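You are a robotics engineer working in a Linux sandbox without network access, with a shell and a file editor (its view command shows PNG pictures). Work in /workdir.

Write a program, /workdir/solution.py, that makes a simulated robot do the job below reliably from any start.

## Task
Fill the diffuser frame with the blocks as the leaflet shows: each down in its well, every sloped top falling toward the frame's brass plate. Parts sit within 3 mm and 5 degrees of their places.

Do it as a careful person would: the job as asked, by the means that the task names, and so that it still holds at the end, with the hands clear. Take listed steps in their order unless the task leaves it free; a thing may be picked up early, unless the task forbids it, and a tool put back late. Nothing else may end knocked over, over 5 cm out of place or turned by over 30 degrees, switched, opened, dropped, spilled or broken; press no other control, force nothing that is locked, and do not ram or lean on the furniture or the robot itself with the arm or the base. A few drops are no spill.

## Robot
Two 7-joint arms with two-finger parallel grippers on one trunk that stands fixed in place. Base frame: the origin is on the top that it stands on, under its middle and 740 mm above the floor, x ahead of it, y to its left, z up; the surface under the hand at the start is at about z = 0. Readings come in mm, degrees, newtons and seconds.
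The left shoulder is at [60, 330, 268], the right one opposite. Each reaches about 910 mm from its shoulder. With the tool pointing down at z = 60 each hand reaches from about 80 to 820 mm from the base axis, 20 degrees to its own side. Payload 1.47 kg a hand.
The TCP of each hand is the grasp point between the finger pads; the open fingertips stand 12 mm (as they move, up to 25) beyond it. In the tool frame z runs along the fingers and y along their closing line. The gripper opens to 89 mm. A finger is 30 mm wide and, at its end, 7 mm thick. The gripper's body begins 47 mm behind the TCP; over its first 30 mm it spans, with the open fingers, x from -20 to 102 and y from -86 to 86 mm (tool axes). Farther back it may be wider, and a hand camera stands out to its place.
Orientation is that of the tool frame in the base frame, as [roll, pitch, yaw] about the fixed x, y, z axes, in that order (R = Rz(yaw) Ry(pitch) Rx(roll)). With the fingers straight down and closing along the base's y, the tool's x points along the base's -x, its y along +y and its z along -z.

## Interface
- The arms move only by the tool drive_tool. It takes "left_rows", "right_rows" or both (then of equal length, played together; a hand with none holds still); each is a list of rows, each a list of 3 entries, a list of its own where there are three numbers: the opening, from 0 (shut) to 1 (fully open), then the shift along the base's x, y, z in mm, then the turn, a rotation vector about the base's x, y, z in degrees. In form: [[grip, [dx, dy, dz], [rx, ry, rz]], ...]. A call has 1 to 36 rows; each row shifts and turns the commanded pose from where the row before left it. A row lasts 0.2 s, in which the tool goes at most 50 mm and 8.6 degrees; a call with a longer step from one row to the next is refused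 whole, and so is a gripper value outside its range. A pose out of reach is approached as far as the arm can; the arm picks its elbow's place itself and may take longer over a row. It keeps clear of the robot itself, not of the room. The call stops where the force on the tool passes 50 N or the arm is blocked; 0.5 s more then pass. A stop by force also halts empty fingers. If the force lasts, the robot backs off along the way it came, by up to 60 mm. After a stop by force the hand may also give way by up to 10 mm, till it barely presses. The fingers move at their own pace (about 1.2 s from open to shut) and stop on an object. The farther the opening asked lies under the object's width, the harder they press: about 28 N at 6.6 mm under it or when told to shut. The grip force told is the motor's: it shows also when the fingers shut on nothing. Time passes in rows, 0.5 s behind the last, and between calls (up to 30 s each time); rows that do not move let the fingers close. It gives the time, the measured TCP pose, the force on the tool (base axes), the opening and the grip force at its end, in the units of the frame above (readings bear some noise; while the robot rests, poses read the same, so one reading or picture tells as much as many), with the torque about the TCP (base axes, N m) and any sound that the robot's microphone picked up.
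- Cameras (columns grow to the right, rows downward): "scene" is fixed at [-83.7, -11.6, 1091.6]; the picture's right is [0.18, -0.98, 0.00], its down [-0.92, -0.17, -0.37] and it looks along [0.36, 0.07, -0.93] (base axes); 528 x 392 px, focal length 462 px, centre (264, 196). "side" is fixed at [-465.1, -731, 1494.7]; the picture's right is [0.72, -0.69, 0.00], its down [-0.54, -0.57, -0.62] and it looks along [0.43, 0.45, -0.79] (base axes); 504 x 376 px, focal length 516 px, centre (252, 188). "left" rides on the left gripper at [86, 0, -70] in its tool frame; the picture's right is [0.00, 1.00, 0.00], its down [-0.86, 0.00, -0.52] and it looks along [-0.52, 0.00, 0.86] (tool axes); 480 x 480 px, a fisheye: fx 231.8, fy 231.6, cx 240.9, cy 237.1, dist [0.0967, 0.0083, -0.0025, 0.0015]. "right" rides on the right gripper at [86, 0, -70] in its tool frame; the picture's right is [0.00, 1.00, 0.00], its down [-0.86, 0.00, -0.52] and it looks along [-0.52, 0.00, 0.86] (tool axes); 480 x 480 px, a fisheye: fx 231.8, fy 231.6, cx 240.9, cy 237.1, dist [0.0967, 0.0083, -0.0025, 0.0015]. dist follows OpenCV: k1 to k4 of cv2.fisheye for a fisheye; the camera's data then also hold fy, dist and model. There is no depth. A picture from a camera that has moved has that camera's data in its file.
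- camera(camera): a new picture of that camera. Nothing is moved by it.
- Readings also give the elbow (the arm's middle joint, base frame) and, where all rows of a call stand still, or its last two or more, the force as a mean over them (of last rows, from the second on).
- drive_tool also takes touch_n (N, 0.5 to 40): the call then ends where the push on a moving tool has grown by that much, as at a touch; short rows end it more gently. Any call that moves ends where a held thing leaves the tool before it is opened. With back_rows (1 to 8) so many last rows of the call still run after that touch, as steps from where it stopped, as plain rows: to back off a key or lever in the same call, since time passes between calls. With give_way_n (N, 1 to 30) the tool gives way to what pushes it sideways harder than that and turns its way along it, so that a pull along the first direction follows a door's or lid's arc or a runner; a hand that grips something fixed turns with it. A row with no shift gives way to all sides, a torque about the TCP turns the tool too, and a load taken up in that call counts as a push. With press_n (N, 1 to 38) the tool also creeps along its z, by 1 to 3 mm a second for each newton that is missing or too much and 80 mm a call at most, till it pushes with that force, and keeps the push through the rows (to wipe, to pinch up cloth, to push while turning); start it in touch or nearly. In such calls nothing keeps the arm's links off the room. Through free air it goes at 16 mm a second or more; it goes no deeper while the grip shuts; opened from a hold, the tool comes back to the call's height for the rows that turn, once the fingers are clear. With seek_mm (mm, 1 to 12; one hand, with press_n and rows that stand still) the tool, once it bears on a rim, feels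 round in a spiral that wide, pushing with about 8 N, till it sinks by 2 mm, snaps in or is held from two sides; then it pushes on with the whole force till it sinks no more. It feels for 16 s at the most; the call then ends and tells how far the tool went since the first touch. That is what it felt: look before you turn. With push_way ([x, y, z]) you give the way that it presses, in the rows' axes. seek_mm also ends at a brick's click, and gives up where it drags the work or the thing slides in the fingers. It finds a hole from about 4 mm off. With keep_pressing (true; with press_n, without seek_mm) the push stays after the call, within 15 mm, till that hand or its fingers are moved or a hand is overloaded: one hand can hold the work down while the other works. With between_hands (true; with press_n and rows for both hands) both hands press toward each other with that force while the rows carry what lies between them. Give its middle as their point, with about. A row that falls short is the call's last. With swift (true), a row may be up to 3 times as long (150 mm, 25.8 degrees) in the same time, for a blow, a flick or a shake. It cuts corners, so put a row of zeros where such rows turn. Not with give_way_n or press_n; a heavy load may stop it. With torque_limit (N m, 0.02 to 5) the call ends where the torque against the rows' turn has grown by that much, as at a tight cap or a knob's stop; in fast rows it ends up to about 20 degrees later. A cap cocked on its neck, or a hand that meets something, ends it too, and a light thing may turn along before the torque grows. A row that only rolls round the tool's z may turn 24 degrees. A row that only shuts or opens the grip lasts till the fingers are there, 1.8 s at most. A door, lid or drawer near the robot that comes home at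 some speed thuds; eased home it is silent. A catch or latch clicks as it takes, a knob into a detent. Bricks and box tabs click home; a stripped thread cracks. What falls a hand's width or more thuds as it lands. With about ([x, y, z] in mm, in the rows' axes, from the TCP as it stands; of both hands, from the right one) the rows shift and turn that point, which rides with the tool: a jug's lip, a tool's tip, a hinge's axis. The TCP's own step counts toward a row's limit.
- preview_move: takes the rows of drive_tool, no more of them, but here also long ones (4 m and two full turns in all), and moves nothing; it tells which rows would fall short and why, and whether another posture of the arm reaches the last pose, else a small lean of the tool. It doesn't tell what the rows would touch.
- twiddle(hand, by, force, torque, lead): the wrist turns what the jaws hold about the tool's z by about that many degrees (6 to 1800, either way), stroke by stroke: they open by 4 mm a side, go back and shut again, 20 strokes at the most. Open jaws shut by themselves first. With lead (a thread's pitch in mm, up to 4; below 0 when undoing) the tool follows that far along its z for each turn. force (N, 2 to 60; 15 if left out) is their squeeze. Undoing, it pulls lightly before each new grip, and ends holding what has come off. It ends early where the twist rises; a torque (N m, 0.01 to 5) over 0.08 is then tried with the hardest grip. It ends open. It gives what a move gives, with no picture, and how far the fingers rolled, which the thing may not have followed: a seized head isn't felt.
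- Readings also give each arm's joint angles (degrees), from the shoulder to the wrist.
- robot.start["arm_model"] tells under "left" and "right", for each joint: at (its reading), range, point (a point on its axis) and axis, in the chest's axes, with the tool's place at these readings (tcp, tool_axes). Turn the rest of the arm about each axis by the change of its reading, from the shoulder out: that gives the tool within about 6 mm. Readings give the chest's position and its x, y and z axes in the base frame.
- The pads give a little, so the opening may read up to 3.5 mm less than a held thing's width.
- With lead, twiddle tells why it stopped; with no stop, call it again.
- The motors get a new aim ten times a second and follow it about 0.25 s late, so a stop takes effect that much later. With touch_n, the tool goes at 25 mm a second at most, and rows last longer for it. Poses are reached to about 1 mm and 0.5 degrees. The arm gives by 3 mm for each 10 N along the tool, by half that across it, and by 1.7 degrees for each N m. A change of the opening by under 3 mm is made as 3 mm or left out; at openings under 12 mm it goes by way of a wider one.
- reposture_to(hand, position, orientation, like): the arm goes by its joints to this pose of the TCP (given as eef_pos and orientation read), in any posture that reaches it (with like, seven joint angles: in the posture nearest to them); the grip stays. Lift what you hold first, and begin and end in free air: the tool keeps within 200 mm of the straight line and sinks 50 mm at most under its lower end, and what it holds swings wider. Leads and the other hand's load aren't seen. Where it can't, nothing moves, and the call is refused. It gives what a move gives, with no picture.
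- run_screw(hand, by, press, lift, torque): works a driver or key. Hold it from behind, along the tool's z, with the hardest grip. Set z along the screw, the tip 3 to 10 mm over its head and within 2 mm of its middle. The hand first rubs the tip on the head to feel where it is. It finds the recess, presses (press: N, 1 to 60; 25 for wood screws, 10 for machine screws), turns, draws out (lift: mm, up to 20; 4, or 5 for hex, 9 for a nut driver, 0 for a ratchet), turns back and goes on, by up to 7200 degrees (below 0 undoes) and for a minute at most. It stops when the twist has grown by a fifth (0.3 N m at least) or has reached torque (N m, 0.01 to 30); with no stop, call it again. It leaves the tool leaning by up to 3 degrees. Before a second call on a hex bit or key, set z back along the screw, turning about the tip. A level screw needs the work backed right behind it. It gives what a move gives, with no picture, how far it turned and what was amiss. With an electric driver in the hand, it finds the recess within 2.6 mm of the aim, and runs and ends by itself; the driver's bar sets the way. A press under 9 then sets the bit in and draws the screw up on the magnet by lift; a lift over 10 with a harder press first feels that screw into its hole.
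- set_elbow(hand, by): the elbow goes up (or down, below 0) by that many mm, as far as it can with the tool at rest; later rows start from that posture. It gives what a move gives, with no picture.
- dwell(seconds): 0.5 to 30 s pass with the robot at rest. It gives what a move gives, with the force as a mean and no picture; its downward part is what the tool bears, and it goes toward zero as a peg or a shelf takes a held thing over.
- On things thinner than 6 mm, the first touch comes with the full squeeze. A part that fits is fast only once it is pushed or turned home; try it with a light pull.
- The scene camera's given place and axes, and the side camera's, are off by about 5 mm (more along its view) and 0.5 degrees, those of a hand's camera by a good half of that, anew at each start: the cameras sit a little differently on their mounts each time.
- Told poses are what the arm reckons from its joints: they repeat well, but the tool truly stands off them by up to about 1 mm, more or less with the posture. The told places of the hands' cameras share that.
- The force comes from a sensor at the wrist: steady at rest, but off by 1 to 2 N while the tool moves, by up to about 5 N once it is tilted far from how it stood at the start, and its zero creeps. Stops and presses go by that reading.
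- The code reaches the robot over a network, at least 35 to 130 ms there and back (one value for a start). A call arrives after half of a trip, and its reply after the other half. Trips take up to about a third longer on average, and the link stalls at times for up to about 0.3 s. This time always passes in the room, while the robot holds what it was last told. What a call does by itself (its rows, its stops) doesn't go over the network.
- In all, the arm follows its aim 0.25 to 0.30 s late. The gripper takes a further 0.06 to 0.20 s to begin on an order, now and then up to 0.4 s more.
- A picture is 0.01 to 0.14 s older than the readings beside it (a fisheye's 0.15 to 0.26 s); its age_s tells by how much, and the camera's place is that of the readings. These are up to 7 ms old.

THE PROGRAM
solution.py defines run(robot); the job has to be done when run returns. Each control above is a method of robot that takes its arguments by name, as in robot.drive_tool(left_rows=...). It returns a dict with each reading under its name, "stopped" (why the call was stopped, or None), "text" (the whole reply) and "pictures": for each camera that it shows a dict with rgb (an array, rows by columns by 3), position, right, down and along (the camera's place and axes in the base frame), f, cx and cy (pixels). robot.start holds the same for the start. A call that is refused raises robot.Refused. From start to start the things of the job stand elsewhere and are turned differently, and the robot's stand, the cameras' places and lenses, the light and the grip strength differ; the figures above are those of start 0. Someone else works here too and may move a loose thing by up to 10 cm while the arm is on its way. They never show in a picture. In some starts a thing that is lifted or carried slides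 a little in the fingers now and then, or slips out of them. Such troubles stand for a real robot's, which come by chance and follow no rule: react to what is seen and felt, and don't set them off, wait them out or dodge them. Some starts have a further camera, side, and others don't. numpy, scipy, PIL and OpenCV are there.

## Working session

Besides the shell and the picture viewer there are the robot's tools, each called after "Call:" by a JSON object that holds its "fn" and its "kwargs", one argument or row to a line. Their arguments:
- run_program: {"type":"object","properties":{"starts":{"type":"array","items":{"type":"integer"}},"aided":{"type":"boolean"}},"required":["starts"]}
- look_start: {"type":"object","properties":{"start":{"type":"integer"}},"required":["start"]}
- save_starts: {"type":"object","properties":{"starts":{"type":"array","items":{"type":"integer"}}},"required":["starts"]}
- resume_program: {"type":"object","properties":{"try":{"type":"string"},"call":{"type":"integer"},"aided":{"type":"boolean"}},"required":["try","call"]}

Start 0 reads:
t: 0.0
left_eef_pos: [384.6, 73.3, 311.9]
left_orientation: [180.0, 0.0, 180.0]
left_wrist_force: [0.0, 0.0, 0.0]
left_moment: [0.0, 0.0, 0.0]
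left_gripper_width: 88.7
left_gripper_force: 0.1
left_joint angles: [39.9, -12.7, -1.3, 116.5, -0.3, 76.1, -141.4]
left_elbow: [51.0, 339.1, 564.8]
right_eef_pos: [447.0, -346.6, 258.9]
right_orientation: [-179.8, 0.1, 179.9]
right_wrist_force: [0.0, 0.0, 0.0]
right_moment: [0.0, 0.0, 0.0]
right_gripper_width: 88.7
right_gripper_force: 0.1
right_joint angles: [70.3, -38.8, -58.3, 127.2, -33.2, 77.9, -153.4]
right_elbow: [47.9, -497.1, 513.8]
chest position: [0.0, 0.2, 268.1]
chest axes: [[1.0, 0.0004, 0.0], [-0.0004, 1.0, 0.0], [0.0, 0.0, 1.0]]
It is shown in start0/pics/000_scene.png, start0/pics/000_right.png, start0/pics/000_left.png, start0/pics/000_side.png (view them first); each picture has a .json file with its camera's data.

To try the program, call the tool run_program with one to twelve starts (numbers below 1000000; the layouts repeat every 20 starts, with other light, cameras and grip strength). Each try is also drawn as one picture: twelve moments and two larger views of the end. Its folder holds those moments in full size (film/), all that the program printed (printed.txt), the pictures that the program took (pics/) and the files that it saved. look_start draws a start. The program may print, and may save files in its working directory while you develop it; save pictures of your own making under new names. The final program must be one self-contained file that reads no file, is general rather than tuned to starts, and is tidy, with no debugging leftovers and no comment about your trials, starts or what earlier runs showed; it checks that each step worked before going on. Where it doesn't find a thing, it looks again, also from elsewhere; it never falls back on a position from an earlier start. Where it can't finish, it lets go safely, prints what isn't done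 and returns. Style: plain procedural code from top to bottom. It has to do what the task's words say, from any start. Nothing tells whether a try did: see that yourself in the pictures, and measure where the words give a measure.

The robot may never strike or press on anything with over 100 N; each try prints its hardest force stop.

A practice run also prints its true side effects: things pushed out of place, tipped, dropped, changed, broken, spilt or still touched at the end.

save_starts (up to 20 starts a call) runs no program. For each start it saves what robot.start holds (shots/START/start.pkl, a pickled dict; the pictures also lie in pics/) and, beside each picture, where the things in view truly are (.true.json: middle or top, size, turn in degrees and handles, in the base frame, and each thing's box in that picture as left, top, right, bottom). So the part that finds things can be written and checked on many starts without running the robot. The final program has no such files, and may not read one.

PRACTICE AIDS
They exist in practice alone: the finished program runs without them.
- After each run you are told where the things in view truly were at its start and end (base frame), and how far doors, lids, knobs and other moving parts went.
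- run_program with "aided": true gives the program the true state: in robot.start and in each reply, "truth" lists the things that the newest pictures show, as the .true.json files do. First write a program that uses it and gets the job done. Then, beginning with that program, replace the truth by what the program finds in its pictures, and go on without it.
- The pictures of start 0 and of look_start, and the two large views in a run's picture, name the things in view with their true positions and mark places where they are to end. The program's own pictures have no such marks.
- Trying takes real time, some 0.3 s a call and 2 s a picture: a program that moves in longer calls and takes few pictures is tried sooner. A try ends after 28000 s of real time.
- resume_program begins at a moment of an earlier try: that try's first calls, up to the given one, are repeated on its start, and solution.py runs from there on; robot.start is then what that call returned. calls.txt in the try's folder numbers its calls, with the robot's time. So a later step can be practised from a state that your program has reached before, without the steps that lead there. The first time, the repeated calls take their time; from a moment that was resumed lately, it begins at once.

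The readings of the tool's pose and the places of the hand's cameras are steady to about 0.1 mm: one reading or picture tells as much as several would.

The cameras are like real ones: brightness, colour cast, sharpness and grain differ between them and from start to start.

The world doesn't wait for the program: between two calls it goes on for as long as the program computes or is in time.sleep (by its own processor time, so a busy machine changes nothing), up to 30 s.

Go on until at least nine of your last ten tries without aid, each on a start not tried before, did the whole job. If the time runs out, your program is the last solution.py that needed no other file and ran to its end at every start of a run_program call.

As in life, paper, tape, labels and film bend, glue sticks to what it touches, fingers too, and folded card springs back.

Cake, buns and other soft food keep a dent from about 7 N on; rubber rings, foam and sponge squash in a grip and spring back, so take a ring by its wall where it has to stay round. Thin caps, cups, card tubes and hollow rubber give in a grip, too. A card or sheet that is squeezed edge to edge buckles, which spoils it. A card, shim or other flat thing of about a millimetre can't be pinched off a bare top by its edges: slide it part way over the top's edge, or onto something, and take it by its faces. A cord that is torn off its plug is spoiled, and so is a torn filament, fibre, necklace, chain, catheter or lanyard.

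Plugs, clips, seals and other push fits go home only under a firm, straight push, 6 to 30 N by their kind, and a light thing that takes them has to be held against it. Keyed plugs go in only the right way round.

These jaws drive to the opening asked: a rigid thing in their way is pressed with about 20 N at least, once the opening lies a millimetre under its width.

```bash
cd /workdir; ls -laR . | head -50; cat start0/pics/*.json
```

```text
.:
total 16
drwxr-xr-x  4 agent agent 4096 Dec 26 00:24 .
drwxr-xr-x 22 root  root  4096 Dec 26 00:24 ..
drwxr-xr-x  2 agent agent 4096 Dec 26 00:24 pics
drwxr-xr-x  3 agent agent 4096 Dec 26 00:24 start0

./pics:
total 8
drwxr-xr-x 2 agent agent 4096 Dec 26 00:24 .
drwxr-xr-x 4 agent agent 4096 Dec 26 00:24 ..

./start0:
total 12
drwxr-xr-x 3 agent agent 4096 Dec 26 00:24 .
drwxr-xr-x 4 agent agent 4096 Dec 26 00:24 ..
drwxr-xr-x 2 agent agent 4096 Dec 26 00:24 pics

./start0/pics:
total 1312
drwxr-xr-x 2 agent agent   4096 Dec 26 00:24 .
drwxr-xr-x 3 agent agent   4096 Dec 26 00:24 ..
-rw-r--r-- 1 agent agent    266 Jan  1  1970 000_left.json
-rw-r--r-- 1 agent agent 342658 Jan  1  1970 000_left.png
-rw-r--r-- 1 agent agent    269 Jan  1  1970 000_right.json
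-rw-r--r-- 1 agent agent 358044 Jan  1  1970 000_right.png
-rw-r--r-- 1 agent agent    195 Jan  1  1970 000_scene.json
-rw-r--r-- 1 agent agent 301245 Jan  1  1970 000_scene.png
-rw-r--r-- 1 agent agent    198 Jan  1  1970 000_side.json
-rw-r--r-- 1 agent agent 309666 Jan  1  1970 000_side.png
{"position": [297.6, 73.1, 382.7], "right": [0.0007, 1.0, 0.0009], "down": [0.8557, -0.001, 0.5176], "along": [0.5176, 0.0004, -0.8557], "f": 231.8, "cx": 240.9, "cy": 237.1, "fy": 231.6, "dist": [0.0967, 0.0083, -0.0025, 0.0015], "model": "fisheye", "age_s": 0.196}{"position": [360.9, -346.8, 328.0], "right": [0.0012, 1.0, -0.0027], "down": [0.8552, 0.0004, 0.5182], "along": [0.5182, -0.0029, -0.8552], "f": 231.8, "cx": 240.9, "cy": 237.1, "fy": 231.6, "dist": [0.0967, 0.0083, -0.0025, 0.0015], "model": "fisheye", "age_s": 0.18}{"position": [-83.7, -11.6, 1091.6], "right": [0.1785, -0.9839, 0.0], "down": [-0.9156, -0.1661, -0.3661], "along": [0.3602, 0.0654, -0.9306], "f": 462.0, "cx": 264.0, "cy": 196.0, "age_s": 0.02}{"position": [-465.1, -731.0, 1494.7], "right": [0.7249, -0.6888, 0.0], "down": [-0.5418, -0.5703, -0.6174], "along": [0.4253, 0.4476, -0.7866], "f": 516.5, "cx": 252.0, "cy": 188.0, "age_s": 0.032}
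```

View /workdir/start0/pics/000_scene.png

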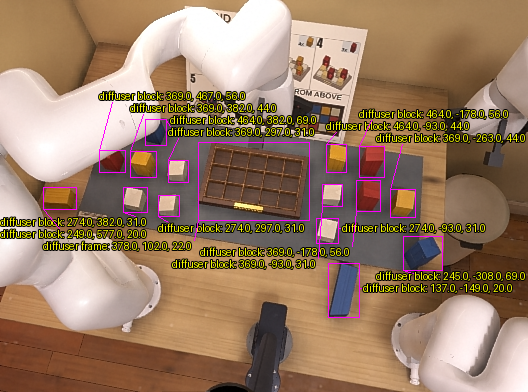

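View /workdir/start0/pics/000_right.png

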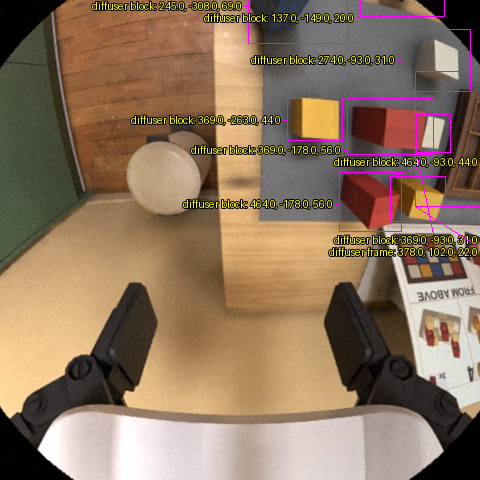

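View /workdir/start0/pics/000_left.png

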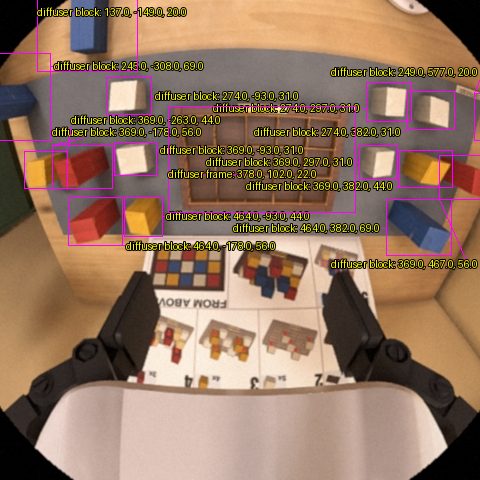

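View /workdir/start0/pics/000_side.png

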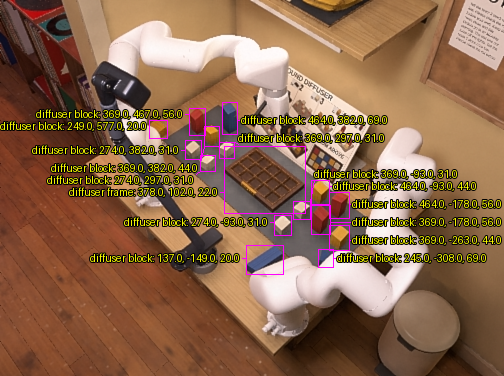

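Call:
{"fn": "save_starts", "kwargs": {
  "starts": [0,1,2,3,4,5,6,7,8,9,10,11,12,13,14,15,16,17,18,19]
}}

```text
shots/0: start.pkl, pics/000_scene.true.json, pics/000_right.true.json, pics/000_left.true.json, pics/000_side.true.json
shots/1: start.pkl, pics/000_scene.true.json, pics/000_right.true.json, pics/000_left.true.json, pics/000_side.true.json
shots/2: start.pkl, pics/000_scene.true.json, pics/000_right.true.json, pics/000_left.true.json, pics/000_side.true.json
shots/3: start.pkl, pics/000_scene.true.json, pics/000_right.true.json, pics/000_left.true.json, pics/000_side.true.json
shots/4: start.pkl, pics/000_scene.true.json, pics/000_right.true.json, pics/000_left.true.json, pics/000_side.true.json
shots/5: start.pkl, pics/000_scene.true.json, pics/000_right.true.json, pics/000_left.true.json, pics/000_side.true.json
shots/6: start.pkl, pics/000_scene.true.json, pics/000_right.true.json, pics/000_left.true.json, pics/000_side.true.json
shots/7: start.pkl, pics/000_scene.true.json, pics/000_right.true.json, pics/000_left.true.json, pics/000_side.true.json
shots/8: start.pkl, pics/000_scene.true.json, pics/000_right.true.json, pics/000_left.true.json, pics/000_side.true.json
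shots/9: start.pkl, pics/000_scene.true.json, pics/000_right.true.json, pics/000_left.true.json, pics/000_side.true.json
shots/10: start.pkl, pics/000_scene.true.json, pics/000_right.true.json, pics/000_left.true.json, pics/000_side.true.json
shots/11: start.pkl, pics/000_scene.true.json, pics/000_right.true.json, pics/000_left.true.json, pics/000_side.true.json
shots/12: start.pkl, pics/000_scene.true.json, pics/000_right.true.json, pics/000_left.true.json, pics/000_side.true.json
shots/13: start.pkl, pics/000_scene.true.json, pics/000_right.true.json, pics/000_left.true.json, pics/000_side.true.json
shots/14: start.pkl, pics/000_scene.true.json, pics/000_right.true.json, pics/000_left.true.json, pics/000_side.true.json
shots/15: start.pkl, pics/000_scene.true.json, pics/000_right.true.json, pics/000_left.true.json, pics/000_side.true.json
shots/16: start.pkl, pics/000_scene.true.json, pics/000_right.true.json, pics/000_left.true.json, pics/000_side.true.json
shots/17: start.pkl, pics/000_scene.true.json, pics/000_right.true.json, pics/000_left.true.json, pics/000_side.true.json
shots/18: start.pkl, pics/000_scene.true.json, pics/000_right.true.json, pics/000_left.true.json, pics/000_side.true.json
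shots/19: start.pkl, pics/000_scene.true.json, pics/000_right.true.json, pics/000_left.true.json, pics/000_side.true.json
```

```bash
cd /workdir; nproc; free -g; python3 -c "import cv2,scipy,numpy,sys;print(cv2.__version__,scipy.__version__,numpy.__version__,sys.version)"; pip list 2>/dev/null | head -50
```

```text
2
               total        used        free      shared  buff/cache   available
Mem:               3           0           3           0           0           3
Swap:              0           0           0
4.12.0 1.16.1 2.3.5 3.13.15 (main, Aug  5 2026, 12:25:43) [GCC 15.3.0]
```

```bash
cd /workdir; ls -R shots/0 shots/1; cat shots/0/pics/000_scene.true.json; echo; python3 -c "
import pickle
s=pickle.load(open('shots/0/start.pkl','rb'))
for k,v in s.items():
    if k=='pictures':
        for c,p in v.items(): print(c,{a:(b if a!='rgb' else b.shape) for a,b in p.items()})
    else: print(k,':',v)
"
```

```text
shots/0:
pics
start.pkl

shots/0/pics:
000_left.json
000_left.png
000_left.true.json
000_right.json
000_right.png
000_right.true.json
000_scene.json
000_scene.png
000_scene.true.json
000_side.json
000_side.png
000_side.true.json

shots/1:
pics
start.pkl

shots/1/pics:
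000_left.json
000_left.png
000_left.true.json
000_right.json
000_right.png
000_right.true.json
000_scene.json
000_scene.png
000_scene.true.json
000_side.json
000_side.png
000_side.true.json
{"time_s": 0.0, "things": [{"name": "diffuser block", "centre": [274.0, -93.0, 31.0], "size": [40.0, 40.0, 46.0], "yaw": -94.0, "tilt": 0, "foot_top_z": [8.0, 54.0], "box": [316, 218, 338, 243]}, {"name": "diffuser block", "centre": [369.0, 382.0, 44.0], "size": [40.0, 40.0, 71.0], "yaw": 89.0, "tilt": 0, "foot_top_z": [8.0, 79.0], "box": [130, 151, 156, 177]}, {"name": "diffuser block", "centre": [369.0, -178.0, 56.0], "size": [40.0, 40.0, 96.0], "yaw": 6.0, "tilt": 0, "foot_top_z": [8.0, 104.0], "box": [356, 180, 380, 211]}, {"name": "diffuser block", "centre": [369.0, 297.0, 31.0], "size": [40.0, 40.0, 46.0], "yaw": -175.0, "tilt": 0, "foot_top_z": [8.0, 54.0], "box": [168, 160, 188, 182]}, {"name": "diffuser block", "centre": [369.0, -263.0, 44.0], "size": [40.0, 40.0, 71.0], "yaw": -90.0, "tilt": 0, "foot_top_z": [8.0, 79.0], "box": [390, 189, 415, 217]}, {"name": "diffuser block", "centre": [464.0, -93.0, 44.0], "size": [40.0, 40.0, 71.0], "yaw": 2.0, "tilt": 0, "foot_top_z": [8.0, 79.0], "box": [326, 144, 346, 172]}, {"name": "diffuser block", "centre": [245.0, -308.0, 69.0], "size": [40.0, 40.0, 121.0], "yaw": 31.0, "tilt": 0, "foot_top_z": [8.0, 129.0], "box": [403, 236, 442, 270]}, {"name": "diffuser block", "centre": [274.0, 382.0, 31.0], "size": [40.0, 40.0, 46.0], "yaw": -93.0, "tilt": 0, "foot_top_z": [8.0, 54.0], "box": [123, 187, 147, 212]}, {"name": "diffuser block", "centre": [464.0, 382.0, 69.0], "size": [40.0, 40.0, 121.0], "yaw": -6.0, "tilt": 0, "foot_top_z": [8.0, 129.0], "box": [145, 119, 166, 145]}, {"name": "diffuser block", "centre": [464.0, -178.0, 56.0], "size":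 [40.0, 40.0, 96.0], "yaw": -177.0, "tilt": 0, "foot_top_z": [8.0, 104.0], "box": [359, 146, 384, 177]}, {"name": "diffuser block", "centre": [369.0, 467.0, 56.0], "size": [40.0, 40.0, 96.0], "yaw": -94.0, "tilt": 0, "foot_top_z": [8.0, 104.0], "box": [99, 150, 125, 172]}, {"name": "diffuser block", "centre": [274.0, 297.0, 31.0], "size": [40.0, 40.0, 46.0], "yaw": -174.0, "tilt": 0, "foot_top_z": [8.0, 54.0], "box": [158, 195, 179, 216]}, {"name": "diffuser block", "centre": [137.0, -149.0, 20.0], "size": [40.0, 40.0, 121.0], "yaw": 174.0, "tilt": 90, "foot_top_z": [0.0, 40.0], "box": [328, 263, 359, 317]}, {"name": "diffuser block", "centre": [249.0, 577.0, 20.0], "size": [40.0, 40.0, 71.0], "yaw": 6.0, "tilt": 90, "foot_top_z": [0.0, 40.0], "box": [43, 187, 76, 209]}, {"name": "diffuser block", "centre": [369.0, -93.0, 31.0], "size": [40.0, 40.0, 46.0], "yaw": -180.0, "tilt": 0, "foot_top_z": [8.0, 54.0], "box": [322, 184, 342, 206]}, {"name": "diffuser frame", "centre": [378.0, 102.0, 22.0], "size": [254.0, 165.0, 28.0], "yaw": -90.0, "tilt": 0, "foot_top_z": [8.0, 36.0], "box": [198, 142, 309, 220]}]}
stopped : None
text : t: 0.0
left_eef_pos: [384.6, 73.3, 311.9]
left_orientation: [180.0, 0.0, 180.0]
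left_wrist_force: [0.0, 0.0, 0.0]
left_moment: [0.0, 0.0, 0.0]
left_gripper_width: 88.7
left_gripper_force: 0.1
left_joint angles: [39.9, -12.7, -1.3, 116.5, -0.3, 76.1, -141.4]
left_elbow: [51.0, 339.1, 564.8]
right_eef_pos: [447.0, -346.6, 258.9]
right_orientation: [-179.8, 0.1, 179.9]
right_wrist_force: [0.0, 0.0, 0.0]
right_moment: [0.0, 0.0, 0.0]
right_gripper_width: 88.7
right_gripper_force: 0.1
right_joint angles: [70.3, -38.8, -58.3, 127.2, -33.2, 77.9, -153.4]
right_elbow: [47.9, -497.1, 513.8]
chest position: [0.0, 0.2, 268.1]
chest axes: [[1.0, 0.0004, 0.0], [-0.0004, 1.0, 0.0], [0.0, 0.0, 1.0]]
t : 0.0
left_eef_pos : [384.6, 73.3, 311.9]
left_orientation : [180.0, 0.0, 180.0]
left_wrist_force : [0.0, 0.0, 0.0]
left_moment : [0.0, 0.0, 0.0]
left_gripper_width : 88.7
left_gripper_force : 0.1
left_joint angles : [39.9, -12.7, -1.3, 116.5, -0.3, 76.1, -141.4]
left_elbow : [51.0, 339.1, 564.8]
right_eef_pos : [447.0, -346.6, 258.9]
right_orientation : [-179.8, 0.1, 179.9]
right_wrist_force : [0.0, 0.0, 0.0]
right_moment : [0.0, 0.0, 0.0]
right_gripper_width : 88.7
right_gripper_force : 0.1
right_joint angles : [70.3, -38.8, -58.3, 127.2, -33.2, 77.9, -153.4]
right_elbow : [47.9, -497.1, 513.8]
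chest position : [0.0, 0.2, 268.1]
chest axes : [[1.0, 0.0004, 0.0], [-0.0004, 1.0, 0.0], [0.0, 0.0, 1.0]]
scene {'position': array([ -83.7,  -11.6, 1091.6]), 'right': array([ 0.1785, -0.9839,  0.    ]), 'down': array([-0.9156, -0.1661, -0.3661]), 'along': array([ 0.3602,  0.0654, -0.9306]), 'f': 462.0, 'cx': 264.0, 'cy': 196.0, 'age_s': 0.02, 'rgb': (392, 528, 3)}
right {'position': array([ 360.9, -346.8,  328. ]), 'right': array([ 0.0012,  1.    , -0.0027]), 'down': array([8.552e-01, 4.000e-04, 5.182e-01]), 'along': array([ 0.5182, -0.0029, -0.8552]), 'f': 231.8, 'cx': 240.9, 'cy': 237.1, 'fy': 231.6, 'dist': array([ 0.0967,  0.0083, -0.0025,  0.0015]), 'model': 'fisheye', 'age_s': 0.18, 'rgb': (480, 480, 3)}
left {'position': array([297.6,  73.1, 382.7]), 'right': array([7.e-04, 1.e+00, 9.e-04]), 'down': array([ 0.8557, -0.001 ,  0.5176]), 'along': array([ 5.176e-01,  4.000e-04, -8.557e-01]), 'f': 231.8, 'cx': 240.9, 'cy': 237.1, 'fy': 231.6, 'dist': array([ 0.0967,  0.0083, -0.0025,  0.0015]), 'model': 'fisheye', 'age_s': 0.196, 'rgb': (480, 480, 3)}
side {'position': array([-465.1, -731. , 1494.7]), 'right': array([ 0.7249, -0.6888,  0.    ]), 'down': array([-0.5418, -0.5703, -0.6174]), 'along': array([ 0.4253,  0.4476, -0.7866]), 'f': 516.5, 'cx': 252.0, 'cy': 188.0, 'age_s': 0.032, 'rgb': (376, 504, 3)}
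arm_model : {'left': {'at': [39.87, -12.69, -1.31, 116.53, -0.31, 76.14, -141.38], 'range': [[-175.0, 175.0], [-116.0, 118.0], [-175.0, 175.0], [-3.0, 181.0], [-175.0, 175.0], [-95.0, 178.0], [-175.0, 175.0]], 'point': [[60.0, 330.0, 0.0], [60.0, 330.0, 0.0], [10.6, 371.3, 285.9], [50.7, 339.4, 297.4], [325.0, 120.3, 290.8], [325.0, 120.3, 290.8], [384.4, 72.8, 193.8]], 'axis': [[0.0, 0.0, -1.0], [0.6411, 0.7675, 0.0], [0.1686, -0.1409, -0.9756], [0.6238, 0.7815, -0.005], [-0.7581, 0.6067, 0.2391], [0.6249, 0.7807, 0.0002], [-0.0004, 0.0, 1.0]], 'slides': [False, False, False, False, False, False, False], 'tcp': [384.5, 72.8, 44.0], 'tool_axes': [[-1.0, 0.001, -0.0004], [0.001, 1.0, 0.0], [0.0004, 0.0, -1.0]]}, 'right': {'at': [70.33, -38.75, -58.29, 127.2, -33.22, 77.92, -153.41], 'range': [[-175.0, 175.0], [-116.0, 118.0], [-175.0, 175.0], [-3.0, 181.0], [-175.0, 175.0], [-95.0, 178.0], [-175.0, 175.0]], 'point': [[60.0, -330.0, 0.0], [60.0, -330.0, 0.0], [-1.7, -502.7, 228.5], [47.6, -497.5, 245.8], [378.4, -380.0, 237.6], [378.4, -380.0, 237.6], [446.6, -346.4, 140.6]], 'axis': [[0.0, 0.0, 1.0], [-0.9417, 0.3366, 0.0], [-0.2107, -0.5894, 0.7799], [-0.2716, 0.8017, 0.5325], [0.8754, 0.4357, -0.2095], [-0.4463, 0.8949, -0.0039], [0.0016, -0.0035, -1.0]], 'slides': [False, False, False, False, False, False, False], 'tcp': [446.8, -346.9, -9.2], 'tool_axes': [[-1.0, 0.0014, -0.0016], [0.0014, 1.0, -0.0035], [0.0016, -0.0035, -1.0]]}}
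```

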